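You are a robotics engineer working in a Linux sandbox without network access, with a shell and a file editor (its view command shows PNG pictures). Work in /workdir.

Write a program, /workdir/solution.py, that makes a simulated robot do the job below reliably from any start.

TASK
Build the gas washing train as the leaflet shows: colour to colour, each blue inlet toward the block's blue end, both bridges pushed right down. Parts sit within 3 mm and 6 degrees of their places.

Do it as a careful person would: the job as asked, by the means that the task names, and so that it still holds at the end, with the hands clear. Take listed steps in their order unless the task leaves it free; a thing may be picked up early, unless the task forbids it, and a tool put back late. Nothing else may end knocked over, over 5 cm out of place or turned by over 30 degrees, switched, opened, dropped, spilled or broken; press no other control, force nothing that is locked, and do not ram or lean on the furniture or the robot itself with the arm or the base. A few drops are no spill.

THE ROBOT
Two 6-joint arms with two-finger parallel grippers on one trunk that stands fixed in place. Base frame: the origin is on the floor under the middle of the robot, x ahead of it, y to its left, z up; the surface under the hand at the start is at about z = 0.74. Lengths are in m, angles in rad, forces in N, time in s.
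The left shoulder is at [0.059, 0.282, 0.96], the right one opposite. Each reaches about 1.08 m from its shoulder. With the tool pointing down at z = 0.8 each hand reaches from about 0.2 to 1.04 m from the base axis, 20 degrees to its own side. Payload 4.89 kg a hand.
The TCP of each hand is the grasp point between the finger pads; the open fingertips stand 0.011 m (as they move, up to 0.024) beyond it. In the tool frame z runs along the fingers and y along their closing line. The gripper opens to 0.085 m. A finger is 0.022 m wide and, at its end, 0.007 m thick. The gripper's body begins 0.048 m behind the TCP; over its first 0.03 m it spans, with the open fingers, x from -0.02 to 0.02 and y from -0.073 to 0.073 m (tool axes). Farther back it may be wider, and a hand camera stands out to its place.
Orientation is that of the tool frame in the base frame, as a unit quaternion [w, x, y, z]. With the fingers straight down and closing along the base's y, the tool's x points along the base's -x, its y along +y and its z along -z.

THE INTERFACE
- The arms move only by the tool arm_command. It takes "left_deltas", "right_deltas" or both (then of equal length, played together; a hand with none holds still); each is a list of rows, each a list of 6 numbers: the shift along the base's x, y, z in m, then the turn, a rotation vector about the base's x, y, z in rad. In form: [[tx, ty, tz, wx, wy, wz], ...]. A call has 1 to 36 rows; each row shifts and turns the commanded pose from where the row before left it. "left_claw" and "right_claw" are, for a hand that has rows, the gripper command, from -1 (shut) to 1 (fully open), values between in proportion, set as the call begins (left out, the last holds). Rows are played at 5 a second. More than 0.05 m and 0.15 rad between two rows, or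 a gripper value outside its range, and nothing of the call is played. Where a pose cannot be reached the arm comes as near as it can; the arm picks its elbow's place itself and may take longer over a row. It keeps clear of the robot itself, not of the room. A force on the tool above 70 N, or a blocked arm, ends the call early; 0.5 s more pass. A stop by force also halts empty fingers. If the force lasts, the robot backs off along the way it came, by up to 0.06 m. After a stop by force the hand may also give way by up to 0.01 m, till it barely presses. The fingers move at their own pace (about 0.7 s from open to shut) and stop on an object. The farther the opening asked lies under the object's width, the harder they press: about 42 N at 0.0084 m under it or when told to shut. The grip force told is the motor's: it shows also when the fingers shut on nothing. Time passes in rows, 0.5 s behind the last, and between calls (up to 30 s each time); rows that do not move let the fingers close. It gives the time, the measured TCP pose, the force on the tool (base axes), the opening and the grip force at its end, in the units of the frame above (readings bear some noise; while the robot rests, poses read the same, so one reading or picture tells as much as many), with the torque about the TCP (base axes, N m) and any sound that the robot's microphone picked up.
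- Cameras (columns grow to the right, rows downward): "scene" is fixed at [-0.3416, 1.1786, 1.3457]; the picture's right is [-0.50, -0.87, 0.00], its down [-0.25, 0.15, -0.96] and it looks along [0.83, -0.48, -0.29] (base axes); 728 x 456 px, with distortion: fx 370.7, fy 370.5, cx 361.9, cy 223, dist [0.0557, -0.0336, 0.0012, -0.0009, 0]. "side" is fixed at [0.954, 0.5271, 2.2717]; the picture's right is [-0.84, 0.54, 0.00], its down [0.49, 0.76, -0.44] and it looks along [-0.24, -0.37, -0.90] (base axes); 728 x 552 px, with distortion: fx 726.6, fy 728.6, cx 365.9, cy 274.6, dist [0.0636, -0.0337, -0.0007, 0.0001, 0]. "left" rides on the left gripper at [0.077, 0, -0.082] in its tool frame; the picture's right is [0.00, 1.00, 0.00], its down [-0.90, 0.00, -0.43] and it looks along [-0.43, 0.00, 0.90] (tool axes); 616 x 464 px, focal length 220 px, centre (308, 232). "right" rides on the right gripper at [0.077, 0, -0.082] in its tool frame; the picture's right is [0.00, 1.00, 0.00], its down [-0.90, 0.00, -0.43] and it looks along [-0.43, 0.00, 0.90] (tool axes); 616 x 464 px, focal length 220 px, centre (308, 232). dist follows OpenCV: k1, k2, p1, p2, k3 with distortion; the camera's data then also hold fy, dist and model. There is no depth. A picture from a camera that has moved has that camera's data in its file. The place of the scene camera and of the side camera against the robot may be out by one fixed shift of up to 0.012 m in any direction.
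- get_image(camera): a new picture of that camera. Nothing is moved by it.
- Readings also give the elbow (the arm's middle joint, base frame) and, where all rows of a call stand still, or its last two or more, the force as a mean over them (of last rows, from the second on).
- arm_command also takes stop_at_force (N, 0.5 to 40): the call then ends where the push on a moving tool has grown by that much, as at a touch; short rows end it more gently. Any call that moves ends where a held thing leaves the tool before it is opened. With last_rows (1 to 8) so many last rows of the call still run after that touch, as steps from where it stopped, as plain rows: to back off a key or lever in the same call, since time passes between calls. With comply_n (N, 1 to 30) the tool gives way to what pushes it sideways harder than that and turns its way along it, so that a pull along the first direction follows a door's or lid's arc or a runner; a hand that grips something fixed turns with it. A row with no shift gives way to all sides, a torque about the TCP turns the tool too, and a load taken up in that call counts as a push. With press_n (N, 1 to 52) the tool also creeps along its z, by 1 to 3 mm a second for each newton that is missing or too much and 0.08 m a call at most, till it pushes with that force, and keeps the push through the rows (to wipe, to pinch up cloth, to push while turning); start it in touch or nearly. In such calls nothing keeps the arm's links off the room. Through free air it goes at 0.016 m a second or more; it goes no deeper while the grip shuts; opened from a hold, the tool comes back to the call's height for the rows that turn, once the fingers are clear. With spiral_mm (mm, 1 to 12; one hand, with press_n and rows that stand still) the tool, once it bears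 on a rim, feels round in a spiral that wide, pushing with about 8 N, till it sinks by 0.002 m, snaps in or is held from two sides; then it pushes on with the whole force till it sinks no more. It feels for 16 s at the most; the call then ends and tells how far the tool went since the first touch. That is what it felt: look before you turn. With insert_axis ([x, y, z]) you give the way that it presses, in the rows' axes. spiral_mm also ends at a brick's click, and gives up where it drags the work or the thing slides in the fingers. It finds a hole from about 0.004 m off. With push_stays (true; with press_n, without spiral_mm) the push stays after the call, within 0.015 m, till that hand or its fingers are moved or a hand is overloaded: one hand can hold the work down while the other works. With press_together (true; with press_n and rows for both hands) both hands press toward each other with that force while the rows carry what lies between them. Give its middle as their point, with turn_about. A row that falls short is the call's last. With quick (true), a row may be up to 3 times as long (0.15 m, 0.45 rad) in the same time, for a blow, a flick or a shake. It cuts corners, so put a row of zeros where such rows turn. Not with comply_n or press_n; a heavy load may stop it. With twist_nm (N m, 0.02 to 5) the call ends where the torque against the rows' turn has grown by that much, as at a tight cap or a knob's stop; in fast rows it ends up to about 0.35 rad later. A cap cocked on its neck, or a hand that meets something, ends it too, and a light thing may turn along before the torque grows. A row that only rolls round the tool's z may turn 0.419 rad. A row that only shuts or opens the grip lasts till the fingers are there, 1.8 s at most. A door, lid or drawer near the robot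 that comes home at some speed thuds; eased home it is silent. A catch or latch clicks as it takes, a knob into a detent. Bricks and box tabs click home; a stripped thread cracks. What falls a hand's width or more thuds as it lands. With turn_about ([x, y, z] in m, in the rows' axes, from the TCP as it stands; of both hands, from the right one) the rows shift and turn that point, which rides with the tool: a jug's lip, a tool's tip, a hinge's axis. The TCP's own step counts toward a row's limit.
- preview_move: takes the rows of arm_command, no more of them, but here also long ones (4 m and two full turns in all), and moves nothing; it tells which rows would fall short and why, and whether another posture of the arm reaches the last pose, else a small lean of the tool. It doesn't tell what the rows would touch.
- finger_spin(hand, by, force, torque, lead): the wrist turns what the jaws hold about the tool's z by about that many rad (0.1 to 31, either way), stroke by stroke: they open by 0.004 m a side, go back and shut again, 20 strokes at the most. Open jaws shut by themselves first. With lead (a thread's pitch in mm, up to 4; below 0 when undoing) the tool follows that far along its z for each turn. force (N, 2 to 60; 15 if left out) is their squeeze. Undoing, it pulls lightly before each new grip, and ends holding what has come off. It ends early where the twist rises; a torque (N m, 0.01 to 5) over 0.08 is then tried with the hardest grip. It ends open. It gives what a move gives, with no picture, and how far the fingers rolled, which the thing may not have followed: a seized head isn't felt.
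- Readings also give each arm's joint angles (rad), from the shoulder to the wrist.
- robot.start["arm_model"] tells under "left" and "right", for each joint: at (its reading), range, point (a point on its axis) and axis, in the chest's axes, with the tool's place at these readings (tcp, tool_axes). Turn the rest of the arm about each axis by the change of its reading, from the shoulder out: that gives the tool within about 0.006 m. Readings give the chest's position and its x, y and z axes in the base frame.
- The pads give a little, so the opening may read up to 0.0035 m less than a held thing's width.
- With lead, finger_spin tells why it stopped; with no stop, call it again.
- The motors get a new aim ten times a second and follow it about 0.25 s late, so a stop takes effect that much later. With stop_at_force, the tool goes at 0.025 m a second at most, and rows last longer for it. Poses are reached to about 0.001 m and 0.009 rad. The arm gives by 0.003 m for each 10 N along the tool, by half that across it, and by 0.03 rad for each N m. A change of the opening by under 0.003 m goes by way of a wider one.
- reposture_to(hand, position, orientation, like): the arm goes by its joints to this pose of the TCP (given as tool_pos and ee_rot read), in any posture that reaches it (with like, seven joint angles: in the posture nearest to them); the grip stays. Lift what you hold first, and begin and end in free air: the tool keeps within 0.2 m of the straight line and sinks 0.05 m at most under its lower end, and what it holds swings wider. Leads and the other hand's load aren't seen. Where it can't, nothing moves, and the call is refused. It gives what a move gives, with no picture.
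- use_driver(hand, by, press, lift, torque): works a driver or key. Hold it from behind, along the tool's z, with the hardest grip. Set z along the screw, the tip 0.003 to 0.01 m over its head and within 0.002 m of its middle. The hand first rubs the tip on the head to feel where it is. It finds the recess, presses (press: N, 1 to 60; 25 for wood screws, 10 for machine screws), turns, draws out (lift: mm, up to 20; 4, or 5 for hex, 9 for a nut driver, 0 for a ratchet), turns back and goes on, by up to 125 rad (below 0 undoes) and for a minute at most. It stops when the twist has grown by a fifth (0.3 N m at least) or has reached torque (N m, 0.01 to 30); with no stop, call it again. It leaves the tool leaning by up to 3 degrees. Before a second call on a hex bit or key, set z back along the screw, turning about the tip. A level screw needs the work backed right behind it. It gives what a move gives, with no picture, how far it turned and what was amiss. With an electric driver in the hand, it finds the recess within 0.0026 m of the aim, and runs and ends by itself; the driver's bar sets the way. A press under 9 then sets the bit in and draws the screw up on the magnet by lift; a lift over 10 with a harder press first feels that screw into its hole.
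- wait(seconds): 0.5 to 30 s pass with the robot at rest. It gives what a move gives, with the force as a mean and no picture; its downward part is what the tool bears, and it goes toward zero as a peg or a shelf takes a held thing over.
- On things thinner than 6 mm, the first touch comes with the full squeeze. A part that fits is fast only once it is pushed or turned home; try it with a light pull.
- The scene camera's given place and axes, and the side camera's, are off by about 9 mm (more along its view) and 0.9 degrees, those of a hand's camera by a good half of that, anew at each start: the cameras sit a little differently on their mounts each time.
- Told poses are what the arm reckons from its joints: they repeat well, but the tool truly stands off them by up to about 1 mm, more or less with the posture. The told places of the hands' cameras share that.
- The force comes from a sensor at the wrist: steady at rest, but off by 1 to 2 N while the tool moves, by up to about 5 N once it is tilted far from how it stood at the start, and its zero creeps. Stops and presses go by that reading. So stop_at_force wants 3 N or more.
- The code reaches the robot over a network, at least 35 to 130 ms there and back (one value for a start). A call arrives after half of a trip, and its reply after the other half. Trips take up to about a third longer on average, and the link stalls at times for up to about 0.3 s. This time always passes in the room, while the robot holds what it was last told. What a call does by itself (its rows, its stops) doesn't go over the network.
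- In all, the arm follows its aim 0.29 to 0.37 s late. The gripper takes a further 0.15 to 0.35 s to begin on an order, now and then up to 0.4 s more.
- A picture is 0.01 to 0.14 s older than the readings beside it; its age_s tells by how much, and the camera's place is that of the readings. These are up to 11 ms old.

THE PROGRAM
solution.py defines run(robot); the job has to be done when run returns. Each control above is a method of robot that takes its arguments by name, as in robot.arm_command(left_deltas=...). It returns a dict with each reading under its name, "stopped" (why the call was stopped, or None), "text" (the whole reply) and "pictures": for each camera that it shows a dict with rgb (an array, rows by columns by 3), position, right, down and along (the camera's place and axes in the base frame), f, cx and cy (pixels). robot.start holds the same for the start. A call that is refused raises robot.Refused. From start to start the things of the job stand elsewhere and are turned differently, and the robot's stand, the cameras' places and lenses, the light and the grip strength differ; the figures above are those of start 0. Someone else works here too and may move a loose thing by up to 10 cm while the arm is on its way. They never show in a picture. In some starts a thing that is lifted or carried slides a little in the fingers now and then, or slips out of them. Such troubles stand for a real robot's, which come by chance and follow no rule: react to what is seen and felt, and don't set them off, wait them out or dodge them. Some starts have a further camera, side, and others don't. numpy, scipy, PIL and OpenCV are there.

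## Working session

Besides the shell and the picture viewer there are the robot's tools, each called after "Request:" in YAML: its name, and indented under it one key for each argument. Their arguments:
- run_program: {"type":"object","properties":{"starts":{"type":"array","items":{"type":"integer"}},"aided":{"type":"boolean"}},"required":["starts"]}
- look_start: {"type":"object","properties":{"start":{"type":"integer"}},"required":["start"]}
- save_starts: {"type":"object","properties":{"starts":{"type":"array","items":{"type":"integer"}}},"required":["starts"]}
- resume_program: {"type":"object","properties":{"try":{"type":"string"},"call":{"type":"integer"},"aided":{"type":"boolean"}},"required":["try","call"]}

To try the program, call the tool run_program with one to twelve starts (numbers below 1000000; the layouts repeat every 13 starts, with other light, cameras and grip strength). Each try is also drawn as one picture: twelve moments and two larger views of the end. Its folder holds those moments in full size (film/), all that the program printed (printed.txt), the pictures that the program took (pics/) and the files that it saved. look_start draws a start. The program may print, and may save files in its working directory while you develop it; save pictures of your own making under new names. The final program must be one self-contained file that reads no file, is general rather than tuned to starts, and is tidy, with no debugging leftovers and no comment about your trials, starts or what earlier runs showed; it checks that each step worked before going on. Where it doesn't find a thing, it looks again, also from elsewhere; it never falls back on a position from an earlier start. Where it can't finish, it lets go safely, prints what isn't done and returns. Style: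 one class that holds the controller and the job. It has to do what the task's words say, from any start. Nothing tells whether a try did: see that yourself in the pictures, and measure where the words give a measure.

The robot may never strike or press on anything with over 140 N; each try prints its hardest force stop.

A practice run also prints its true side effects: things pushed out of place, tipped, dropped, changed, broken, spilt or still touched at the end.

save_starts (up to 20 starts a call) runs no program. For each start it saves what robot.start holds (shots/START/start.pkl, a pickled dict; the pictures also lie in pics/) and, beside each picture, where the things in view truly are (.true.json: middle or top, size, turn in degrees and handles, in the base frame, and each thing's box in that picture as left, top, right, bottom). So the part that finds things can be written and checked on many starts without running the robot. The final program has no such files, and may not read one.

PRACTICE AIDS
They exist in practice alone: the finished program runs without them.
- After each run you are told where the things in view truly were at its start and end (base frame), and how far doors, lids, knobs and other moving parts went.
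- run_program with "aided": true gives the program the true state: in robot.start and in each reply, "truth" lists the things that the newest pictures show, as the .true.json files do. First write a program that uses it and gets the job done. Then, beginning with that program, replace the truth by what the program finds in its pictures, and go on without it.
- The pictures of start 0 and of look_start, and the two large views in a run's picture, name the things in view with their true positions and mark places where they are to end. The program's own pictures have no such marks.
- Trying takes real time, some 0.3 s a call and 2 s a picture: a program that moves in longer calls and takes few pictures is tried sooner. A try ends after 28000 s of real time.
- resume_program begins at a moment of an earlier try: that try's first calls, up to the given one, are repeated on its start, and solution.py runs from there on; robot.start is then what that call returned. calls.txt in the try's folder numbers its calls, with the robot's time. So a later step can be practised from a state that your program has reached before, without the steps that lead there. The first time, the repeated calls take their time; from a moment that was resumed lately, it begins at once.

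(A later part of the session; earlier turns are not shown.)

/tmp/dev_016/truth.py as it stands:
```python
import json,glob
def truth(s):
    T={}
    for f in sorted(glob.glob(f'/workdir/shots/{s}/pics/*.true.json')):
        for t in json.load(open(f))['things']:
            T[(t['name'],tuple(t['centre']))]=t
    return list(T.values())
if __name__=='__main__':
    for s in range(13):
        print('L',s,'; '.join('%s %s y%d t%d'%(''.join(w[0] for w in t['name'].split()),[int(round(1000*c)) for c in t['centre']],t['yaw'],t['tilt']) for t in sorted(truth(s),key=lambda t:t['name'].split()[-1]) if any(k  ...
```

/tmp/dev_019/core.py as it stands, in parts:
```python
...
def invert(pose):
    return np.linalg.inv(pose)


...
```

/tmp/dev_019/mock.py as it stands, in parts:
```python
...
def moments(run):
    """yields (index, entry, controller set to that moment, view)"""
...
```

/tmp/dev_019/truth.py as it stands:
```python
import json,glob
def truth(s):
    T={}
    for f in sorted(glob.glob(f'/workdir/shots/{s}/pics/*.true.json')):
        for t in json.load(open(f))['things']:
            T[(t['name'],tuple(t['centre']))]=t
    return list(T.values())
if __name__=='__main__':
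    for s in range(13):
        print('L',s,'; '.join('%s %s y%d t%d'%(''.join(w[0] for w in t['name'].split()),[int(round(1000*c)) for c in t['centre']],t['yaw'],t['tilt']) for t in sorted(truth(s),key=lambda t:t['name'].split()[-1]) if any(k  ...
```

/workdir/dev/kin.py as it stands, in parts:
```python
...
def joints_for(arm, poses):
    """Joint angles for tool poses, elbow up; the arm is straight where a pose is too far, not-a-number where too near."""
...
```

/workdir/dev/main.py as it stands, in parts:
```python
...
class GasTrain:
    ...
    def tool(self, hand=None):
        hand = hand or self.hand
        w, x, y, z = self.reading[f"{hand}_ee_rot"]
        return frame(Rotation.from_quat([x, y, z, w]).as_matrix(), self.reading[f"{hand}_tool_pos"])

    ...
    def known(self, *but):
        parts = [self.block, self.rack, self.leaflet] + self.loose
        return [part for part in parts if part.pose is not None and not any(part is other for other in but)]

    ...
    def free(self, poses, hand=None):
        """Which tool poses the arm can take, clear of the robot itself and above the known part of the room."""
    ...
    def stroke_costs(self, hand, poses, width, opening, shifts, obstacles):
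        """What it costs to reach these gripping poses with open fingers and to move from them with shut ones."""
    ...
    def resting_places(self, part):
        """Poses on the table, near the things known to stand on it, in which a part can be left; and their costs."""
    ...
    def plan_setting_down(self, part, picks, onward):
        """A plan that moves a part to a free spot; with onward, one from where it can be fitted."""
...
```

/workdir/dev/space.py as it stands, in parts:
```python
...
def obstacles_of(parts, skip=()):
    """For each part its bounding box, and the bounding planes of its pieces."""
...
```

View /workdir/runs/022_start217/film.png

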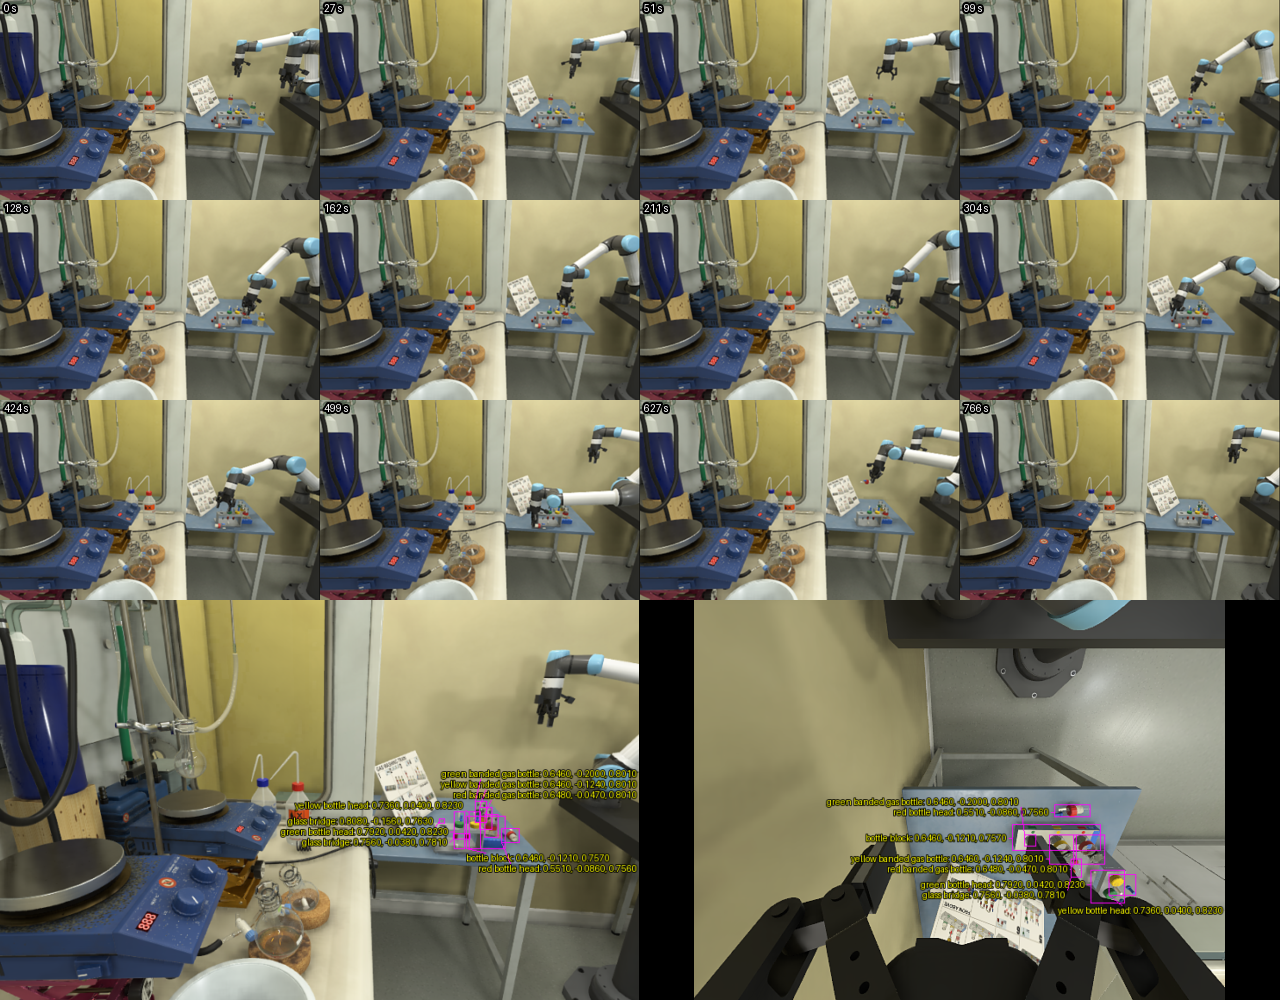

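```bash
cd /workdir; python3 dev/truth.py | sed -n '3p;10p'; grep -h -E "PLAN|SETBACK" runs/0{16,17,18}_start{9,35,48,22}/notes.txt 2>/dev/null | cut -c1-170 | head -40; ls runs | grep -E "start(9|35|48|22|113)$"; cat dev/search.py
```

```text
L 2 bb [651,-186,757] y-39 t0; rbgb [627,-306,792] y87 t0; ybgb [492,-27,792] y62 t0; gbgb [462,-151,792] y-165 t0; gb [621,11,781] y41 t0; gb [685,90,775] y-154 t0; rbh [782,149,757] y-131 t80; ybh [557,59,823] y-49 t0; gbh [475,-103,754] y96 t84; hr [622,70,790] y-49 t0
L 9 bb [646,-121,757] y-90 t0; rbgb [669,-422,792] y145 t0; ybgb [555,16,792] y-138 t0; gbgb [533,-220,792] y-177 t0; gb [756,-38,781] y2 t0; gb [889,-15,770] y-132 t17; rbh [870,89,757] y90 t90; ybh [736,40,823] y-88 t0; gbh [792,42,823] y-88 t0; hr [794,7,790] y-88 t0
[22 p12 t68] PLAN <red bottle [ 666.8 -422.   740. ] yaw 0.0 tilt 0.0 sup 0.00/0> right -1.309 0.4697 lean 0 0
[41 p18 t120] PLAN <yellow bottle [553.5  14.7 740. ] yaw 0.0 tilt 0.0 sup 0.00/0> right -1.309 0.4697 lean 0 2.107e-08
[43 p19 t127] SETBACK the yellow bottle has moved
[62 p28 t186] PLAN <yellow bottle [553.3  14.9 740. ] yaw 0.0 tilt 0.0 sup 0.00/0> right 2.094 0.4697 lean 0 0
[64 p29 t194] SETBACK the yellow bottle has moved
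[83 p38 t254] PLAN <yellow bottle [553.1  14.8 740. ] yaw 0.0 tilt 0.0 sup 0.00/0> right 2.094 0.4697 lean 0 0
[85 p39 t262] SETBACK the yellow bottle has moved
[104 p48 t322] PLAN <yellow bottle [553.2  14.7 740. ] yaw 0.0 tilt 0.0 sup 0.00/0> right 2.094 0.4697 lean 0 0
[106 p49 t329] SETBACK the yellow bottle has moved
[125 p58 t386] PLAN <yellow bottle [553.3  14.7 740. ] yaw 0.0 tilt 0.0 sup 0.00/0> right 2.094 0.4697 lean 0 0
[127 p59 t393] SETBACK the yellow bottle has moved
[27 p14 t89] SETBACK the arm was stopped on its way
[45 p22 t146] SETBACK the arm was stopped on its way
[63 p30 t202] SETBACK the arm was stopped on its way
[81 p38 t258] SETBACK the arm was stopped on its way
[99 p46 t316] SETBACK the arm was stopped on its way
[28 p15 t84] PLAN <red bottle [ 668.  -422.7  739.8] yaw 0.0 tilt 0.0 sup 0.00/0> right 2.094 0.5772 lean 0.2094 0.2094
[47 p22 t123] PLAN <yellow bottle [554.   15.9 740. ] yaw 0.0 tilt 0.0 sup 0.00/0> right -2.88 0.5122 lean 0 2.107e-08
[66 p29 t165] PLAN <green bottle [ 532.9 -220.6  739.8] yaw 0.0 tilt 0.0 sup 0.00/0> right -1.309 0.5122 lean 0 2.107e-08
[86 p36 t214] PLAN <red head [872.8  89.4 753.3] yaw 89.4 tilt 90.3 sup 0.00/0> left None 6.599 lean 0.005316 0.001355
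[124 p51 t310] PLAN <red head [ 782.3 -162.9  757. ] yaw 179.3 tilt 91.6 sup 0.00/0> left 7.707e-19 4.489 lean 0.3203 1.571
[151 p61 t367] PLAN <yellow head [737.  41. 841.] yaw -87.4 tilt 0.6 sup 0.00/0> left -3.019e-19 1.214 lean 0.2175 0.2094
[177 p71 t423] PLAN <green head [792.9  42.5 840.1] yaw -88.0 tilt 0.4 sup 0.00/0> left 1.563e-19 1.198 lean 0.006596 0
[203 p81 t486] PLAN <bridge [755.9 -35.9 758.1] yaw -177.7 tilt 3.5 sup 0.00/0> left -9.427e-20 0.3037 lean 0.06051 0
[230 p91 t546] PLAN <bridge [886.2 -19.9 748.3] yaw 48.3 tilt 16.5 sup 0.00/0> left -8.351e-19 4.267 lean 0.5536 0.8005
[243 p95 t582] SETBACK the bridge has slipped
[272 p106 t668] PLAN <bridge [ 653.9 -346.5  740.3] yaw -0.5 tilt 0.9 sup 0.00/0> left 3.142 0.7797 lean 0.3652 0.3491
007_start9
013_start9
016_start35
017_start35
018_start35
020_start113
021_start9
from parts import *


def new_view(picture, trim, gains):
    """A hand camera's picture with its colour maps; .open is 1 where the picture may be used."""
    image = picture["rgb"].astype(np.float32) * gains
    axes = Rotation.from_matrix(np.c_[picture["right"], picture["down"], picture["along"]]).as_matrix()
    return Record(told=frame(axes, picture["position"]), trim=trim, image=image, maps=tone_maps(image),
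                  open=np.pad(np.ones(np.subtract(image.shape[:2], 8), np.float32), 4), focal=picture["f"],
                  centre=np.array([picture["cx"], picture["cy"]]) - 0.5)


def mask_out(view, spheres, margin):
    local = apply(invert(camera_pose(view)), spheres[:, :3])
    ahead = local[:, 2] > 0.03
    radii = (spheres[ahead, 3] + margin) * view.focal / local[ahead, 2] + 3
    for pixel, radius in zip(project(view, local[ahead]).round().astype(int).tolist(), radii.astype(int).tolist()):
        cv2.circle(view.open, pixel, radius, 0, -1)


def new_grid(low, high, step):
    return Record(low=np.array(low[:2], float), step=step,
                  size=tuple(np.ceil((np.array(high[:2]) - low[:2]) / step).astype(int)))


def plan_map(view, image, grid, z):
    """The picture as it falls on the level z; rows run along y and columns along x."""
    to_camera = invert(camera_pose(view))
    local = np.c_[to_camera[:3, :2] * grid.step, apply(to_camera, np.r_[grid.low, z])]
    lens = np.array([[view.focal, 0, view.centre[0]], [0, view.focal, view.centre[1]], [0, 0, 1]])
    return cv2.warpPerspective(image, lens @ local, grid.size, flags=cv2.INTER_LINEAR | cv2.WARP_INVERSE_MAP)


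def worth(view):
    """How much each pixel tells about the table top: nothing where it looks level or shows the gripper."""
    rows, columns = np.indices(view.open.shape)
    rays = unit(np.dstack([columns - view.centre[0], rows - view.centre[1], np.full(rows.shape, view.focal)]))
    return (view.open * ramp(-rays @ camera_pose(view)[2, :3], 0.3, 0.6)).astype(np.float32)


def peaks(scores, spread, count):
    """Indices of the highest local maxima, the best first."""
    found = np.argwhere((scores == ndimage.maximum_filter(scores, spread)) & (scores > 0))
    return found[np.argsort(-scores[tuple(found.T)])[:count]]


def standing_guesses(part, views, low, high, count=4):
    """Likely poses of a thing that stands on the table, from the edges and colours of its marks."""
    grid, fine = new_grid(low, high, 5 * MM), new_grid(np.array(low) - 1.25 * MM, high, 2.5 * MM)
    weights = [worth(view) for view in views]
    border = 50
    levels = {}

    def level(z, tone):
        if (z, tone) not in levels:
            total, seen = 0.0, 0.0
            for view, weight in zip(views, weights):
                share = plan_map(view, weight, grid, TABLE + z)
                if tone:
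                    values = plan_map(view, view.maps[tone], fine, TABLE + z)
                    values = cv2.resize(cv2.dilate(values, np.ones((3, 3))), grid.size, interpolation=cv2.INTER_AREA)
                else:
                    plan = plan_map(view, view.image, fine, TABLE + z)
                    along_x, along_y = (cv2.Sobel(plan, -1, *order) / 4 for order in ((1, 0), (0, 1)))
                    doubled = np.dstack([(along_x ** 2 - along_y ** 2).sum(2), 2 * (along_x * along_y).sum(2)])
                    doubled /= np.linalg.norm(doubled, axis=2, keepdims=True) + 25 ** 2
                    values = cv2.resize(cv2.GaussianBlur(doubled, (0, 0), 1), grid.size, interpolation=cv2.INTER_AREA)
                    values = values[..., 0] + 1j * values[..., 1]
                total, seen = total + values * share, seen + share
            levels[z, tone] = np.pad(total / (seen + 0.5), border)
        return levels[z, tone]

    probes = []
    for marks in part.marks:
        for point, out, _ in marks.rows[::4].reshape(-1, 3, 3):
            if abs(out[2]) < 0.01 or abs(out[0]) < 0.01:
                probes.append((point, np.arctan2(out[1], out[0]), level(round(point[2], 2), None)))
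            if marks.tone:
                inside = point - out * (5 * MM)
                probes.append((inside, None, level(round(inside[2], 2), marks.tone)))
    yaws = np.radians(np.arange(0, 360, 4))
    scores = np.zeros((len(yaws),) + grid.size[::-1], np.float32)
    for score, yaw in zip(scores, yaws):
        for point, angle, values in probes:
            column, row = np.round(turn(Z * yaw) @ point / grid.step).astype(int)[:2] + border
            window = values[row:row + grid.size[1], column:column + grid.size[0]]
            score += window if angle is None else (window * np.complex64(np.exp(-2j * (angle + yaw)))).real
    return [upright(np.r_[grid.low + np.array([column, row]) * grid.step, TABLE], yaws[index])
            for index, row, column in peaks(scores, 9, count)]


def table_sides(views, things, z):
    """The sides of the blue table top that are seen round the things on it: outward normal (x, y) and offset."""
    middle = things.mean(0)
    grid = new_grid(middle - 1, middle + 1, 5 * MM)
    shares = np.array([plan_map(view, worth(view), grid, z) for view in views])
    blues = np.array([plan_map(view, view.image @ np.float32([-1, 0, 1]) / (view.image.sum(2) + 10), grid, z)
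                      for view in views])
    blue = np.sum(blues * shares, axis=0) / (shares.sum(0) + 0.01)
    blue = np.clip(blue / np.quantile(blue[160:240, 160:240], 0.8), 0, 1)
    slopes = np.dstack(np.gradient(blue)[::-1])
    rows, columns = np.nonzero((np.linalg.norm(slopes, axis=2) > 0.1) & (ndimage.minimum_filter(shares.sum(0), 5) > 0.9))
    places, slopes = grid.low + np.c_[columns, rows] * grid.step, slopes[rows, columns]
    lines = []
    for normal in ring(360)[:, :2]:
        first = (things[:, :2] @ normal).max()
        drops = -slopes @ normal * ramp(np.abs(unit(slopes) @ normal), 0.9, 0.97)
        votes, offsets = np.histogram(places @ normal, 200, (first, first + 1), weights=drops)
        votes = np.convolve(votes, (0.5, 1, 0.5), "same")
        lines.append((*normal, -offsets[np.argmax(votes)] - 2.5 * MM, votes.max()))
    lines = np.reshape(lines, (4, 90, 4))
    sides = lines[:, np.argmax(lines[..., 3].sum(0))]
    return sides[sides[:, 3] > 18, :3]


def hit_heights(view, parts):
    """For each pixel, the height at which its ray first meets an opaque solid of the parts."""
    camera = camera_pose(view)
    heights = np.zeros(view.open.shape, np.float32)
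    for part in parts:
        for body in part.solids:
            if body.clear:
                continue
            flat = pixels_of(view, apply(part.pose, body.points))
            low, high = (np.clip(corner, 0, heights.shape[::-1]).astype(int) for corner in (flat.min(0), flat.max(0) + 2))
            rows, columns = np.mgrid[low[1]:high[1], low[0]:high[0]]
            rays = np.stack([columns - view.centre[0], rows - view.centre[1], 0 * rows + view.focal], -1) @ camera[:3, :3].T
            planes = body.planes @ invert(part.pose)
            slope = (rays @ planes[:, :3].T).astype(np.float32)
            crossing = -np.float32(planes @ camera[:, 3]) / np.where(np.abs(slope) < 1e-6, 1e-6, slope)
            enter = np.where(slope < -1e-6, crossing, 0).max(2)
            hit = enter < np.where(slope >= -1e-6, crossing, 9).min(2)
            window = heights[low[1]:high[1], low[0]:high[0]]
            window[:] = np.maximum(window, hit * (camera[2, 3] + enter * rays[..., 2]))
    return heights


def tone_volume(views, screens, low, high):
    """How strongly the views that see a place show each tone there; cells are indexed by z, y and x."""
    grid = new_grid(low, high, 3 * MM)
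    levels = np.arange(low[2], high[2], grid.step)
    totals = np.zeros((len(levels),) + grid.size[::-1] + (len(TONES) + 1,), np.float32)
    for view in views:
        layers = np.dstack([view.maps[tone] for tone in TONES] + [np.ones_like(view.open)]) * worth(view)[..., None]
        heights = hit_heights(view, screens)
        for total, z in zip(totals, levels):
            total += plan_map(view, layers, grid, z) * (plan_map(view, heights, grid, z) < z)[..., None]
    tones = {tone: totals[..., index] / (totals[..., -1] + 0.7) for index, tone in enumerate(TONES)}
    return Record(low=np.array(low, float), step=grid.step, tones=tones)


def orientations(kind):
    if kind == "bottle":
        return np.array([turn(axis * tilt) for axis in ring(24) for tilt in np.radians((30, 60, 90))])
    angles = [(yaw, tilt, spin - yaw) for tilt in np.arange(0, 121, 10)
              for yaw in np.linspace(0, 360, int(36 * np.sin(np.radians(tilt))) + 1, endpoint=False)
              for spin in np.arange(0, 360, 12)]
    return Rotation.from_euler("ZYZ", angles, degrees=True).as_matrix()


def sign_scores(part, volume, rotations, origins):
    scores = 0.0
    for sign in part.signs:
        points = sign.points @ np.swapaxes(rotations, 1, 2) + origins[:, None]
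        cells = np.moveaxis((points - volume.low) / volume.step, 2, 0)[::-1]
        scores = scores + sign.weight * ndimage.map_coordinates(volume.tones[sign.tone], cells, order=1).sum(1)
    return scores


def upright_guesses(part, volume, z, count):
    """Likely poses of a part that stands upright with its origin at the height z."""
    level = int(round((z + part.anchor[2] - volume.low[2]) / volume.step))
    if not 0 <= level < len(volume.tones[part.tone]):
        return []
    plan = ndimage.gaussian_filter(volume.tones[part.tone][level], part.blob / volume.step)
    cells = np.argwhere(plan > (0.015 if part.kind == "bottle" else 0.3))
    origins = np.c_[volume.low[:2] + cells[:, ::-1] * volume.step, np.full(len(cells), z)]
    yaws = np.arange(0, 2 * np.pi, 9 if part.kind == "bottle" else 0.2)
    scores = np.zeros(plan.shape + yaws.shape)
    for index, yaw in enumerate(yaws):
        scores[cells[:, 0], cells[:, 1], index] = sign_scores(part, volume, turn(Z * yaw)[None], origins)
    return [upright(np.r_[volume.low[:2] + np.array([column, row]) * volume.step, z], yaws[index])
            for row, column, index in peaks(scores, 9, count)]


def tumbled_guesses(part, volume, table, count):
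    """Likely poses of a part that lies or leans: its orientations are tried round each blob of its colour."""
    coarse = ndimage.uniform_filter(volume.tones[part.tone], 2)[::2, ::2, ::2]
    blobs = peaks(ndimage.gaussian_filter(coarse, part.blob / volume.step / 2, mode="constant"), 3, count + 4)
    rotations = orientations(part.kind)
    drops = (part.skin[:, :3] @ rotations[:, 2].T).min(0)
    nudges = np.array(list(itertools.product((-1, 0, 1), repeat=3))) * part.blob * 0.45
    found = []
    for blob in volume.low + (2 * blobs[:, ::-1] - 0.5) * volume.step:
        origins = blob - rotations @ part.anchor
        scores = sign_scores(part, volume, rotations, origins) - (origins[:, 2] + drops < table - 12 * MM)
        best = np.repeat(np.argsort(-scores)[:150], len(nudges))
        origins = origins[best] + np.resize(nudges, (len(best), 3))
        scores = sign_scores(part, volume, rotations[best], origins) - (origins[:, 2] + drops[best] < table - 6 * MM)
        for _ in range(3):
            index = np.argmax(scores)
            found.append((scores[index], frame(rotations[best[index]], origins[index])))
            scores[np.einsum("nij,ij->n", rotations[best], rotations[best[index]]) > 2.7] = -9
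    return [pose for score, pose in sorted(found, key=lambda entry: -entry[0])[:count] if score > 0.03]
```

```bash
cd /workdir; cat dev/space.py; cat dev/parts.py; cat dev/kin.py
```

```text
from search import *

OPEN, EMPTY = 0.0852, 0.0015


def beads(start, end, count, radius, xs=(0,)):
    """Spheres along a line in the tool's y-z plane, in millimetres."""
    return [(x, y, z, radius) for y, z in np.linspace(start, end, count) for x in xs]


GRIPPER_BODY = np.array(beads((0, -120), (0, -210), 5, 41) + beads((-6, -99), (6, -99), 2, 23, (82,))
                        + beads((0, -110), (0, -110), 1, 17, (52,)) + beads((-6, -102), (6, -102), 2, 21, (-37,))) * MM
PALM = np.array(beads((-13, -61), (13, -61), 3, 11, (-9, 9)) + beads((-27, -84), (27, -84), 4, 16, (-8, 8))) * MM
FINGER_SPAN = np.array(beads((-46, 0), (46, 0), 2, 22) + beads((-55, -45), (55, -45), 3, 28)) * MM


def finger_spheres(width):
    """One finger's linkage and its mirror image: x, y, z and radius in the tool frame."""
    half, tip = width / 2 / MM, finger_reach(width) / MM
    knuckle = np.array([55, -63]) + np.array([7, -24]) * width / OPEN
    joint, heel = (half + 7.5, tip - 44.5), (half + 25.5, tip - 51)
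    finger = (beads((half, tip), (half + 7.5, tip), 2, 0, np.linspace(-11, 11, 5))
              + beads((half + 3.75, tip - 3.75), (half + 3.75, tip - 33.75), 7, 3.75, np.linspace(-7.3, 7.3, 4))
              + beads((half + 7, tip - 13), (half + 7, tip - 38), 4, 6.5, (-1.5, 1.5))
              + beads((13.2, -77.5), joint, 7, 6.5, (-13, -4.5, 4.5, 13))
              + beads(knuckle, heel, 5, 6.5, (-7, 7)) + beads(joint, heel, 3, 6.5, (-7, 7))
              + beads((30, -84), knuckle, 4, 7, (-6.5, 6.5)))
    finger = np.array(finger) * MM
    return np.vstack([finger, finger * (1, -1, 1, 1)])


@functools.lru_cache(64)
def gripper_spheres(width):
    return np.vstack([finger_spheres(width), PALM, GRIPPER_BODY])


def placed(poses, spheres):
    """Spheres given in a moving frame, at each of its poses."""
    centres = spheres[:, :3] @ np.swapaxes(poses[:, :3, :3], 1, 2) + poses[:, None, :3, 3]
    return np.dstack([centres, np.broadcast_to(spheres[:, 3], centres.shape[:2])])


def link_spheres(skeleton):
    """Spheres of shoulder and upper arm (8), forearm (8) and wrist (4)."""
    links = ((0, 1, 8, 0.062), (2, 3, 8, 0.052), (4, 5, 4, 0.05))
    centres = np.concatenate([np.linspace(skeleton[:, a], skeleton[:, b], count, axis=1)
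                              for a, b, count, _ in links], axis=1)
    radii = np.concatenate([[radius] * count for _, _, count, radius in links])
    return np.dstack([centres, np.broadcast_to(radii, centres.shape[:2])])


def gaps_between(first, second):
    distances = np.linalg.norm(first[:, :, None, :3] - second[:, None, :, :3], axis=3)
    return (distances - first[:, :, None, 3] - second[:, None, :, 3]).min((1, 2))


def obstacles_of(parts, skip=()):
    """For each part its bounding box, and the bounding planes of its pieces."""
    obstacles = []
    for part in parts:
        bodies = [body for body in part.solids if not any(body is other for other in skip)]
        corners = apply(part.pose, np.vstack([body.points for body in bodies]))
        obstacles.append(Record(low=corners.min(0)[:, None], high=corners.max(0)[:, None],
                                pieces=[(body.bounds @ invert(part.pose)).astype(np.float32) for body in bodies]))
    return obstacles


def piece_gaps(spheres, obstacles, far=0.03):
    """For each piece of the obstacles and each set of spheres, the least gap between them, up to far."""
    columns = np.ascontiguousarray(spheres.reshape(-1, 4).T, np.float32)
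    lows, highs = columns[:3] - (columns[3] + far), columns[:3] + (columns[3] + far)
    rows = [np.full(len(spheres), far)]
    for obstacle in obstacles:
        near = np.flatnonzero(np.all((lows < obstacle.high) & (highs > obstacle.low), axis=0))
        sets, starts = np.unique(near // spheres.shape[1], return_index=True)
        chosen = columns[:, near]
        for planes in obstacle.pieces:
            rows.append(rows[0].copy())
            if len(near):
                gaps = (planes[:, :3] @ chosen[:3] + planes[:, 3:]).max(0) - chosen[3]
                rows[-1][sets] = np.minimum(np.minimum.reduceat(gaps, starts), far)
    return np.array(rows)


def clearance(spheres, obstacles, floor=-np.inf, far=0.03):
    """For each set of spheres, the least gap to the obstacles and the floor, up to far."""
    return np.minimum(piece_gaps(spheres, obstacles, far).min(0), (spheres[..., 2] - spheres[..., 3]).min(1) - floor)


def beyond(points, sides):
    """How far points lie outside each of these lines in the plan."""
    return points[..., :2] @ sides[:, :2].T + sides[:, 2]


def step_between(start, end):
    """Shift and rotation vector, in base axes, from one pose to another."""
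    rotation = end[..., :3, :3] @ np.swapaxes(start[..., :3, :3], -1, -2)
    return np.concatenate([end[..., :3, 3] - start[..., :3, 3], Rotation.from_matrix(rotation).as_rotvec()], -1)


def straight(start, end, stride):
    step = step_between(start, end)
    count = int(np.ceil(max(np.linalg.norm(step[:3]) / stride, np.linalg.norm(step[3:]) / (3 * stride), 1)))
    return np.array([frame(turn(step[3:] * share) @ start[:3, :3], start[:3, 3] + step[:3] * share)
                     for share in np.linspace(0, 1, count + 1)])


def sweep(arm, start, end, stride):
    """Tool poses along a straight line in joint space."""
    poses = arm_shape(arm, np.linspace(start, end, 9))[0]
    steps = step_between(poses[:-1], poses[1:])
    longest = max(np.linalg.norm(steps[:, :3], axis=1).max(), np.linalg.norm(steps[:, 3:], axis=1).max() / 3.2)
    return arm_shape(arm, np.linspace(start, end, int(8 * longest / stride) + 2))[0]


def tool_down(yaw, pitch=0.0):
    return turn(Z * yaw) @ np.diag([-1.0, 1.0, -1.0]) @ turn(Y * pitch)


def share_seen(part, poses, width):
    """For each gripping pose, how much of the part's coloured pieces the hand's camera sees beside the fingers."""
    fingers = placed(invert(CAMERA_MOUNT)[None], finger_spheres(width))[0]
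    sizes = np.cos((fingers[:, 3] + 3 * MM) / np.linalg.norm(fingers[:, :3], axis=1))
    spots, weights = np.vstack([body.points[::9] for body in part.solids if body.tone]), 1
    if part.kind == "bottle":
        spots = ring(24) * 0.0208 + part.anchor
        weights = 3.5 * (np.sum(unit((poses @ CAMERA_MOUNT)[:, None, :3, 3] - spots) * ring(24), axis=2) > 0.25)
    sights = unit(placed(invert(poses @ CAMERA_MOUNT), np.pad(spots, ((0, 0), (0, 1))))[..., :3])
    clear = [(sight @ unit(fingers[:, :3]).T < sizes).all(1) & (sight[:, 2] > 0.7) for sight in sights]
    return np.mean(np.reshape(clear, (-1, len(spots))) * weights, axis=1)


def handle(part, held, width, azimuths, options, fits=True, axes=np.eye(3)):
    """Ways to grip a round piece of a part, as tool poses in the part's frame.

    An option is a tilt from the piece's axis, the place (x, z) of the grip, how far the fingertips
    reach past it, how far the pads stand aside, and a cost. Grips that foul the part are left out."""
    poses, frames, costs = [], [], []
    for (tilt, x, z, depth, aside, cost), azimuth, side in itertools.product(options, azimuths, (0, np.pi)):
        grip = frame(axes @ turn(Z * np.radians(azimuth)), (x * MM, 0, z * MM))
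        reach = (aside * MM, 0, depth * MM - finger_reach(width))
        poses.append(grip @ frame(turn(Y * np.radians(tilt + 180))) @ upright(reach, side))
        frames.append(grip)
        costs.append(cost + (part.kind == "bridge") * 0.6 * lean_of(poses[-1]))
    poses = np.array(poses)
    rest = obstacles_of([moved(part, np.eye(4))], [part.solids[index] for index in held])
    gaps = clearance(placed(poses, gripper_spheres(width)), rest)
    for back in (0, 0.015, 0.03, 0.05):
        gaps = np.minimum(gaps, clearance(placed(poses @ shift(-Z * back), gripper_spheres(width + 8 * MM)), rest))
    keep = gaps > 1.2 * MM
    seen = share_seen(part, poses[keep], width)
    costs = np.array(costs)[keep] + 0.5 * ramp(gaps[keep], 4 * MM, 0) + ramp(seen, 0.5, 0)
    if part.kind == "bottle":
        sights = unit((poses[keep] @ shift(-Z * BACK_OFF) @ CAMERA_MOUNT)[:, :3, 3] - part.anchor)
        costs += 0.8 * ramp(np.hypot(*sights[:, :2].T), 0.42, 0.3)
    return Record(width=width, poses=poses[keep], frames=np.array(frames)[keep], costs=costs, fits=fits & (seen > 0.25))


def handles_of(part):
    """A part's grips; those without .fits only serve to stand it up or to move it aside."""
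    around = np.arange(0, 360, 10)
    if part.kind == "bottle":
        options = [(tilt, 0, z, 9, 0, cost) for tilt in (0, 12, 24, 36, 48, 60, 90) for z, cost in ((60, 0), (66, 0.1))]
        return [handle(part, (0,), 0.0416, around[::2], options)]
    if part.kind == "head":
        options = [(0, 0, 8, 5.5, 0, 0), (12, 0, 9.5, 5, 0, 0.1)]
        options += [(tilt, 0, 9, 5.5, 0, 0.1) for tilt in (24, 35, 45)] + [(55, 0, 10, 5.5, 0, 0.1)]
        options += [(tilt, 0, 11.5, 6, 0, 0.1) for tilt in (65, 75, 90)]
        options += [(tilt, 0, 8, 6, 0, 0.4) for tilt in (55, 65, 75, 90, 105, 120)]
        around, cap = np.arange(0, 360, 15), handle(part, (0,), 0.0336, around, options)
        outlet = [(tilt, NIPPLE_X, 43, 6, 0, 1.2) for tilt in (0, 25, 45, 65, 90, 115)]
        inlet = [(tilt, -NIPPLE_X, z, 6, 0, 1.3) for tilt, z in ((0, 44), (25, 46), (45, 48), (65, 48), (90, 48))]
        plug = [(tilt, 0, -14, 5, 0, 0.6) for tilt in (90, 110, 130, 150)]
        tube = [(tilt, 0, z, depth, 0, 2.3 - z / 80 - depth / 6) for tilt in (45, 65, 90, 115, 135)
                for z in range(-35, 5 - DIP_TUBE[part.colour], -16) for depth in (4.5, 7)]
        return [cap, handle(part, (2, 9), 0.0077, around, outlet), handle(part, (3,), 0.0077, around, inlet),
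                handle(part, (1,), 0.0243, around, plug, False), handle(part, (5,), 0.0064, around, tube, False)]
    bow = [(90 + lean, 0, 41, 7, 0, abs(lean) / 40) for lean in (0, 12, -12, 24, -24, 45, -45)]
    sleeves = [[(tilt, x, 12, 5, 0, 0.8) for tilt in (15, 30, 45, 60, 75, 90)] for x in (-SLEEVE_X, SLEEVE_X)]
    both = [(tilt, 0, 11, 4.5, 0, 0.6) for tilt in (0, 15, 30, 45, 60, 75, 90)]
    both += [(tilt, 0, 11.5, 0, aside, 0.7) for tilt in (45, 60) for aside in (-3, 3)]
    return [handle(part, (4,), 0.009, np.arange(-60, 61, 10), bow, axes=turn(Y * -np.pi / 2)),
            handle(part, (0, 1), 0.0571, (90, 270), both),
            *(handle(part, (index,), 0.0152, np.arange(0, 360, 15), sleeve) for index, sleeve in enumerate(sleeves))]


def spare_handles(part):
    """Scantier grips from all sides, to fetch a part out of a tight corner."""
    pieces = {"bottle": [(0, 0.0416, 0, z) for z in (12, 38, 64)],
              "head": [(0, 0.0336, 0, 8), (2, 0.0077, NIPPLE_X, 44), (3, 0.0077, -NIPPLE_X, 46)],
              "bridge": [(0, 0.0152, -SLEEVE_X, 10), (1, 0.0152, SLEEVE_X, 10)]}
    reaches = ((6, 0, 2.5), (3, 0, 3), (4, -7, 3), (4, 7, 3))
    return [handle(part, (index,), width, np.arange(0, 360, 15),
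                   [(tilt, x, z, *reach) for tilt in np.arange(7.5, 180, 15) for reach in reaches], False)
            for index, width, x, z in pieces[part.kind]]


def tightness(gaps):
    """The cost of passing things at these gaps."""
    return np.where(gaps > 1 * MM, 2 * ramp(gaps, 9 * MM, 0) ** 2, np.inf)


def lean_of(poses):
    return np.arccos(np.clip(-poses[..., 2, 2], -1, 1))


def resting_turns(part):
    """The orientations, apart from yaw, in which a part is left on the table: a head lies, a lying bridge may."""
    axis, rotation = part.pose[:3, 2], part.pose[:3, :3]
    if part.kind == "head":
        level = unit(axis * (1, 1, 0)) + Z * (0.0 if part.colour == "red" else 0.14)
        return [Rotation.align_vectors([unit(level)], [axis])[0].as_matrix() @ rotation]
    return [np.eye(3)] + [turn(X * 1.71 * np.sign(rotation[2, 1]))] * int(part.kind == "bridge" and axis[2] < 0.5)


def span(first, second, rise):
    """The upright pose above the middle between two points, its x along their line."""
    return upright((first + second) / 2 + Z * rise, np.arctan2(*(second - first)[1::-1]))


def near_pose(pose, seat):
    """Whether a part has found its way into a place, though it may not sit right yet."""
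    if pose is None or seat is None:
        return False
    offset = invert(seat) @ pose
    return np.hypot(*offset[:2, 3]) < 5 * MM and abs(offset[2, 3]) < 14 * MM and tilt_of(offset) < 0.2
from kin import *

COLOURS = ("red", "yellow", "green")
TONES = COLOURS + ("blue", "white")
TABLE = 0.74
SURVEY_HEIGHT = 0.32
TRAVEL_HEIGHT, CARRY_HEIGHT = 0.12, 0.02
BACK_OFF = 0.075
PATIENCE = 14
MOST_LEAN = 1.6
CAMERA_MOUNT = frame(turn(Y * -0.445) @ turn(Z * np.pi / 2), (0.077, 0, -0.082))
BRIDGE_SEAT = 38.5
STEP_SCALE = np.array([1, 1, 1, 0.2, 0.2, 0.2])
PITCH, BLOCK_TOP, SOCKET_FLOOR = 76, 34, 9
BOTTLE_TOP, NIPPLE_X, NIPPLE_TOP, SLEEVE_X = 105.7, 17, 52, 21
DIP_TUBE = {"red": 45, "yellow": 85, "green": 85}
ANY_POSE = np.full(6, FREE)
TOLERANCE = np.array([2.8 * MM, 2.8 * MM, 0.09, 0.09])
STANDING = np.array([FREE, FREE, 0.3 * MM, 0, 0, FREE])


def moved(part, pose, slack=None):
    """A copy of a part to try another pose with."""
    return Record(**{**vars(part), "pose": pose, "slack": part.slack if slack is None else np.array(slack, float)})


def new_part(kind, solids, marks=(), colour=None, **more):
    part = Record(kind=kind, colour=colour, name=f"{colour} {kind}" if colour else kind, solids=solids,
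                  marks=list(marks), pose=None, basis=np.eye(4), slack=np.array(ANY_POSE), support=0.0, samples=0)
    vars(part).update(more, skin=np.pad(np.vstack([body.skin for body in solids]), ((0, 0), (0, 1))))
    return part


def block_model():
    top = BLOCK_TOP
    marks = [edge_marks([(-106, -38, top), (122, -38, top), (122, 38, top), (-106, 38, top)], closed=False),
             edge_marks([(-106.2, -35, top), (-106.2, 35, top)], "blue", closed=False, step=3)]
    for index, colour in enumerate(COLOURS):
        x = (index - 1) * PITCH
        marks += [circle_marks(x, 0, top, 21.5), circle_marks(x, -29.7, top, 5.2, colour, 16)]
    return new_part("block", [box((-126, 122), (-38, 38), (0, top))], marks, slack=STANDING, needs=0.8)


def rack_model():
    solids = [box((-62.5, 62.5), (-85, 85), (0, 12)), box((-62.5, -6.5), (-85, 85), (82, 100))]
    solids += [box((-62.5, -6.5), ys, (12, 82)) for ys in ((-85, -79), (79, 85))]
    solids += [lathe([(3, 12), (3, 34)], x=43.5, y=y, clear=True) for y in (-61, -19, 19, 61)]
    marks = [rectangle_marks((-62.5, -6.5), (-85, 85), 100),
             edge_marks([(-6.5, -85, 12), (62.5, -85, 12), (62.5, 85, 12), (-6.5, 85, 12)], closed=False)]
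    marks += [circle_marks(-34.5, y, 100, 13) for y in (-56, 0, 56)]
    return new_part("rack", solids, marks, slack=STANDING, needs=0.7)


def leaflet_model():
    corners = np.array([(-210, -96, 3), (210, -96, 3), (210, 45, 263), (-210, 45, 263)])
    slope = unit(corners[2] - corners[1])
    sheet = frame(np.c_[X, slope, np.cross(X, slope)], corners[:2].mean(0) * MM)
    solids = [box((-212, 212), (0, 299), (-6, 0), pose=sheet), box((-210, 210), (-96, 96), (0, 2))]
    marks = [edge_marks(corners, "white", sheet[:3, 2], step=12)]
    return new_part("leaflet", solids, marks, slack=STANDING, needs=0.6)


def probes(tone, weight, *rings):
    """Places that should (weight above 0) or should not show a tone, as rings of x, radius, z and count."""
    points = np.vstack([ring(count) * radius + (x, 0, z) for x, radius, z, count in rings]) * MM
    return Record(tone=tone, points=points, weight=weight / len(points))


def bottle_model(colour):
    solids = [lathe([(20.8, 0), (20.8, 76)]), lathe([(17, 76), (17, BOTTLE_TOP)]),
              lathe([(12.6, 86), (12.6, 103)], tone="white", clear=True)]
    signs = [probes(colour, 1, (0, 20.8, 61, 16)), probes(colour, -0.5, (0, 0, 61, 1)),
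             probes(colour, -0.7, (0, 33, 61, 8), (0, 20.8, 40, 8), (0, 20.8, 82, 8))]
    return new_part("bottle", solids, [band_marks(20.8, (53.2, 68.5), f"pale {colour}")], colour, signs=signs, tone=colour,
                    anchor=np.array([0, 0, 61 * MM]), blob=14 * MM, needs=0.55, settled=(FREE, FREE, 0.3 * MM, 0, 0, 0),
                    entries=(0.033,), play=1.2 * MM, pushed=(5 * MM, 28 * MM), home=14 * MM, limits=(1.6 * MM, 2 * MM, 0.05, 0.05))


def head_model(colour):
    nipple = [(3.87, NIPPLE_TOP - 1.8), (2.9, NIPPLE_TOP - 0.3)]
    solids = [lathe([(16.8, 0), (16.8, 14), (14.8, 15.9)], tone=colour),
              lathe([(10.3, -21), (11.8, -18), (12.25, 0)], tone="white"),
              lathe([(3.87, 32)] + nipple, x=NIPPLE_X, tone="white"),
              lathe([(3.87, 35.5)] + nipple, x=-NIPPLE_X, tone="blue"),
              lathe([(5.95, 30.3), (5.95, 35.5)], x=-NIPPLE_X, tone="blue"),
              lathe([(4.5 if colour == "green" else 3.2, -DIP_TUBE[colour]), (3.2, -21)], clear=True)]
    for side in (-1, 1):
        solids += [lathe([(4, 0), (4, 17)], x=side * 4.5, z=16, lean=side * 45, clear=True),
                   lathe([(4, 26.5), (4, 32)], x=side * NIPPLE_X, clear=True)]
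    signs = [probes(colour, 1, (0, 13, 8, 8)), probes(colour, -0.5, (0, 9, -8, 4), (0, 9, 24, 4), (0, 24, 8, 8)),
             probes("blue", 1, (-NIPPLE_X, 0, 33, 1), (-NIPPLE_X, 0, 40, 1), (-NIPPLE_X, 0, 47, 1)),
             probes("blue", -0.7, (-NIPPLE_X, 13, 40, 4)),
             probes("white", 0.3, (NIPPLE_X, 0, 37, 1), (NIPPLE_X, 0, 47, 1)), probes("white", 0.3, (0, 7, -12, 4))]
    return new_part("head", solids, (), colour, signs=signs, tone=colour, anchor=np.array([0, 0, 8 * MM]),
                    blob=7 * MM, needs=0.52, settled=(FREE, FREE, FREE, 0.004, 0.004, FREE),
                    entries=((DIP_TUBE[colour] + 14) * MM, 0.028), play=1 * MM, pushed=(5 * MM, 18 * MM), home=8 * MM,
                    limits=(2.8 * MM, 2 * MM, 0.05, 0.04))


def bridge_model():
    solids = [lathe([(7.6, 0), (7.6, 18.7), (6.0, 20.4)], x=side * SLEEVE_X, tone="red") for side in (-1, 1)]
    solids += [lathe([(4.5, 19), (4.5, 40)], x=side * SLEEVE_X, clear=True) for side in (-1, 1)]
    solids += [lathe([(4.5, -22), (4.5, 22)], z=41.3, lean=90, clear=True)]
    signs = [probes("red", 1, *[(side * SLEEVE_X, 3, z, 3) for side in (-1, 1) for z in (4, 15)]),
             probes("red", -1, *[(side * SLEEVE_X, 15, 9.5, 6) for side in (-1, 1)])]
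    return new_part("bridge", solids, signs=signs, tone="red", anchor=np.array([SLEEVE_X, 0, 9.5]) * MM,
                    blob=4 * MM, needs=0.6, settled=(FREE, FREE, FREE, 0.003, FREE, FREE), entries=(0.02,),
                    play=0.6 * MM, pushed=(-FREE, 16 * MM), home=4.5 * MM, limits=(1.5 * MM, 2 * MM, 0.06, 0.05))
from core import *


def arm_of(model, chest):
    """Link lengths of an arm, and the mirror that makes a right arm of it."""
    points, axes = np.array(model["point"]) + chest, np.array(model["axis"])
    across = axes[1]

    def planar(a, b):
        return np.linalg.norm(np.cross(b - a, across))

    tcp = np.array(model["tcp"]) + chest
    tool_z = np.array(model["tool_axes"])[:, 2]
    wrist_link = np.linalg.norm(np.cross(points[6] - points[5], tool_z))
    hand = (tcp - points[5]) @ tool_z
    mirror = np.array([1.0, axes[0][2], 1.0])
    return Record(base=points[0] * mirror, mirror=mirror, offset=abs((points[5] - points[0]) @ across),
                  upper=planar(points[1], points[3]), fore=planar(points[3], points[4]),
                  wrist=wrist_link, hand=hand, limits=np.delete(np.array(model["range"]), 2, 0))


def joints_for(arm, poses):
    """Joint angles for tool poses, elbow up; the arm is straight where a pose is too far, not-a-number where too near."""
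    tool_x, tool_z = poses[..., :3, 0] * arm.mirror, poses[..., :3, 2] * arm.mirror
    wrist = poses[..., :3, 3] * arm.mirror - arm.hand * tool_z - arm.base
    with np.errstate(invalid="ignore"):
        pan = np.arctan2(wrist[..., 1], wrist[..., 0]) - np.arcsin(arm.offset / np.hypot(wrist[..., 0], wrist[..., 1]))
        out = np.stack([np.cos(pan), np.sin(pan), 0 * pan], -1)
        across = np.cross(Z, out)
        link = unit(np.cross(tool_z, across))
        reach = np.sum((wrist - arm.wrist * link) * out, -1)
        rise = (wrist - arm.wrist * link)[..., 2]
        stretch = (reach ** 2 + rise ** 2 - arm.upper ** 2 - arm.fore ** 2) / (2 * arm.upper * arm.fore)
        elbow = np.arccos(np.minimum(stretch, 1))
        lift = np.arctan2(reach, rise) - np.arctan2(arm.fore * np.sin(elbow), arm.upper + arm.fore * np.cos(elbow))
        pitch = np.arctan2(-link[..., 2], np.sum(link * out, -1))
        swing = np.arccos(np.sum(tool_z * across, -1))
        roll = np.arctan2(np.sum(tool_x * np.cross(link, tool_z), -1), -np.sum(tool_x * link, -1))
    return np.stack([pan, lift, elbow, lift + elbow - pitch, swing, roll], -1)


def arm_shape(arm, joints):
    """Tool poses, and the places of shoulder, elbow (two sides), forearm end, wrist corner and wrist."""
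    pan, lift, elbow, bend, swing, roll = np.moveaxis(joints[..., None], -2, 0)
    out = np.concatenate([np.cos(pan), np.sin(pan), 0 * pan], -1)
    across = np.cross(Z, out)
    pitch = lift + elbow - bend
    link = np.cos(pitch) * out - np.sin(pitch) * Z
    knee = arm.base + arm.upper * (np.sin(lift) * out + np.cos(lift) * Z)
    end = knee + arm.fore * (np.sin(lift + elbow) * out + np.cos(lift + elbow) * Z)
    side = arm.offset * across
    wrist = end + side + arm.wrist * link
    tool_z = np.cos(swing) * across + np.sin(swing) * np.cross(across, link)
    tool_x = -np.cos(roll) * link + np.sin(roll) * np.cross(link, tool_z)
    tool_x, tool_z, tcp = (vector * arm.mirror for vector in (tool_x, tool_z, wrist + arm.hand * tool_z))
    poses = np.zeros(joints.shape[:-1] + (4, 4))
    poses[..., :3, :] = np.stack([tool_x, np.cross(tool_z, tool_x), tool_z, tcp], -1)
    poses[..., 3, 3] = 1
    return poses, np.stack([arm.base + side, knee + side, knee, end, end + side, wrist], -2) * arm.mirror


def finger_reach(width):
    """How far the fingertips stand beyond the TCP at an opening."""
    return np.sqrt(0.0575 ** 2 - (width / 2 - 0.0057) ** 2) - 0.033
```

```bash
cd /workdir; cat > dev/t42.py <<'E'
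import sys; sys.path.insert(0,'dev')
from mock import *
run,pic=sys.argv[1].split(':'); pic=int(pic)
for i,e,j in moments(run):
    if i==pic: break
j.sides=j.D['sides']; j.note=lambda *a:None
j.table_points=[q[:3,3] for q in j.D['log'][15]['poses'] if q is not None]
pick=j.held; part=pick.part
print('tool',j.tool()[:3,3]*1000,'joints',np.round(joints_for(j.arms[j.hand],j.tool()),2).tolist(),'grip',np.round(pick.grip,2).tolist(),pick.width,pick.fits,pick.cost, 'exit',np.array(pick.exit)[-1]*1000)
poses,costs=j.resting_places(part)
print(len(poses),np.quantile(costs,[0,.05,.2,.5,1]))
T=poses@invert(pick.grip)
fr=j.free(T); print('free',fr.sum(), 'among 150',fr[np.argsort(costs)[:150]].sum())
obst=obstacles_of(j.known(part))
c=j.stroke_costs(j.hand,T,pick.width,pick.width+.01,np.linspace(0,.04,5)[1:,None]*Z,obst); print('stroke ok',np.isfinite(c).sum(),np.isfinite(c)[np.argsort(costs)[:150]].sum())
for k in range(3):
    t=time.time(); p=j.plan_setting_down(part,[pick],True); q=j.plan_setting_down(part,[pick],False); print(p and p.goal[:3,3]*1000,q and q.goal[:3,3]*1000,time.time()-t)
E
python3 dev/t42.py 022_start217:64; grep -n -E "p6[2-4] " runs/022_start217/notes.txt | cut -c1-200
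```

```text
tool [909.  116.2 794.9] joints [0.18, 1.23, 0.51, 1.75, 1.53, 0.18] grip [[0.0, 0.0, 1.0, 0.04], [0.87, -0.5, 0.0, -0.0], [0.5, 0.87, -0.0, 0.02], [0.0, 0.0, 0.0, 1.0]] 0.0064 False 7.161457690365435 exit [0. 0. 0.]
669 [0.5 0.6 1.1 2.1 7. ]
free 98 among 150 1
stroke ok 68 0
None None 0.1511061191558838
None None 0.15640807151794434
None [ 574.1 -373.7  759.8] 0.1482241153717041
89:[145 p62 t488] measure <red head [873.   89.5 756.1] yaw 89.6 tilt 89.9 sup 0.89/251>
90:[147 p63 t494] hover <red head [872.9  90.3 756.2] yaw 89.6 tilt 89.9 sup 0.87/211> [-0.1  0.8  0.  -0.  -0.  -0.2]
91:[149 p63 t502]   move 1 None [0.9089, 0.0908, 0.774] F [-0.6, -0.1, -0.3] w 0.0056  
92:[151 p64 t505] gauge <red head [874.1 118.  774.5] yaw 90.1 tilt 86.9 sup 0.62/269> 0.25 0.62 [  0.6   1.6  -2.2 -32.6  60.1 -28. ]
93:[151 p64 t505] SETBACK there is no room to put the red head down
94:[152 p64 t507]   move 1 None [0.909, 0.1161, 0.7949] F [-0.3, -0.2, -0.5] w 0.0056  
```

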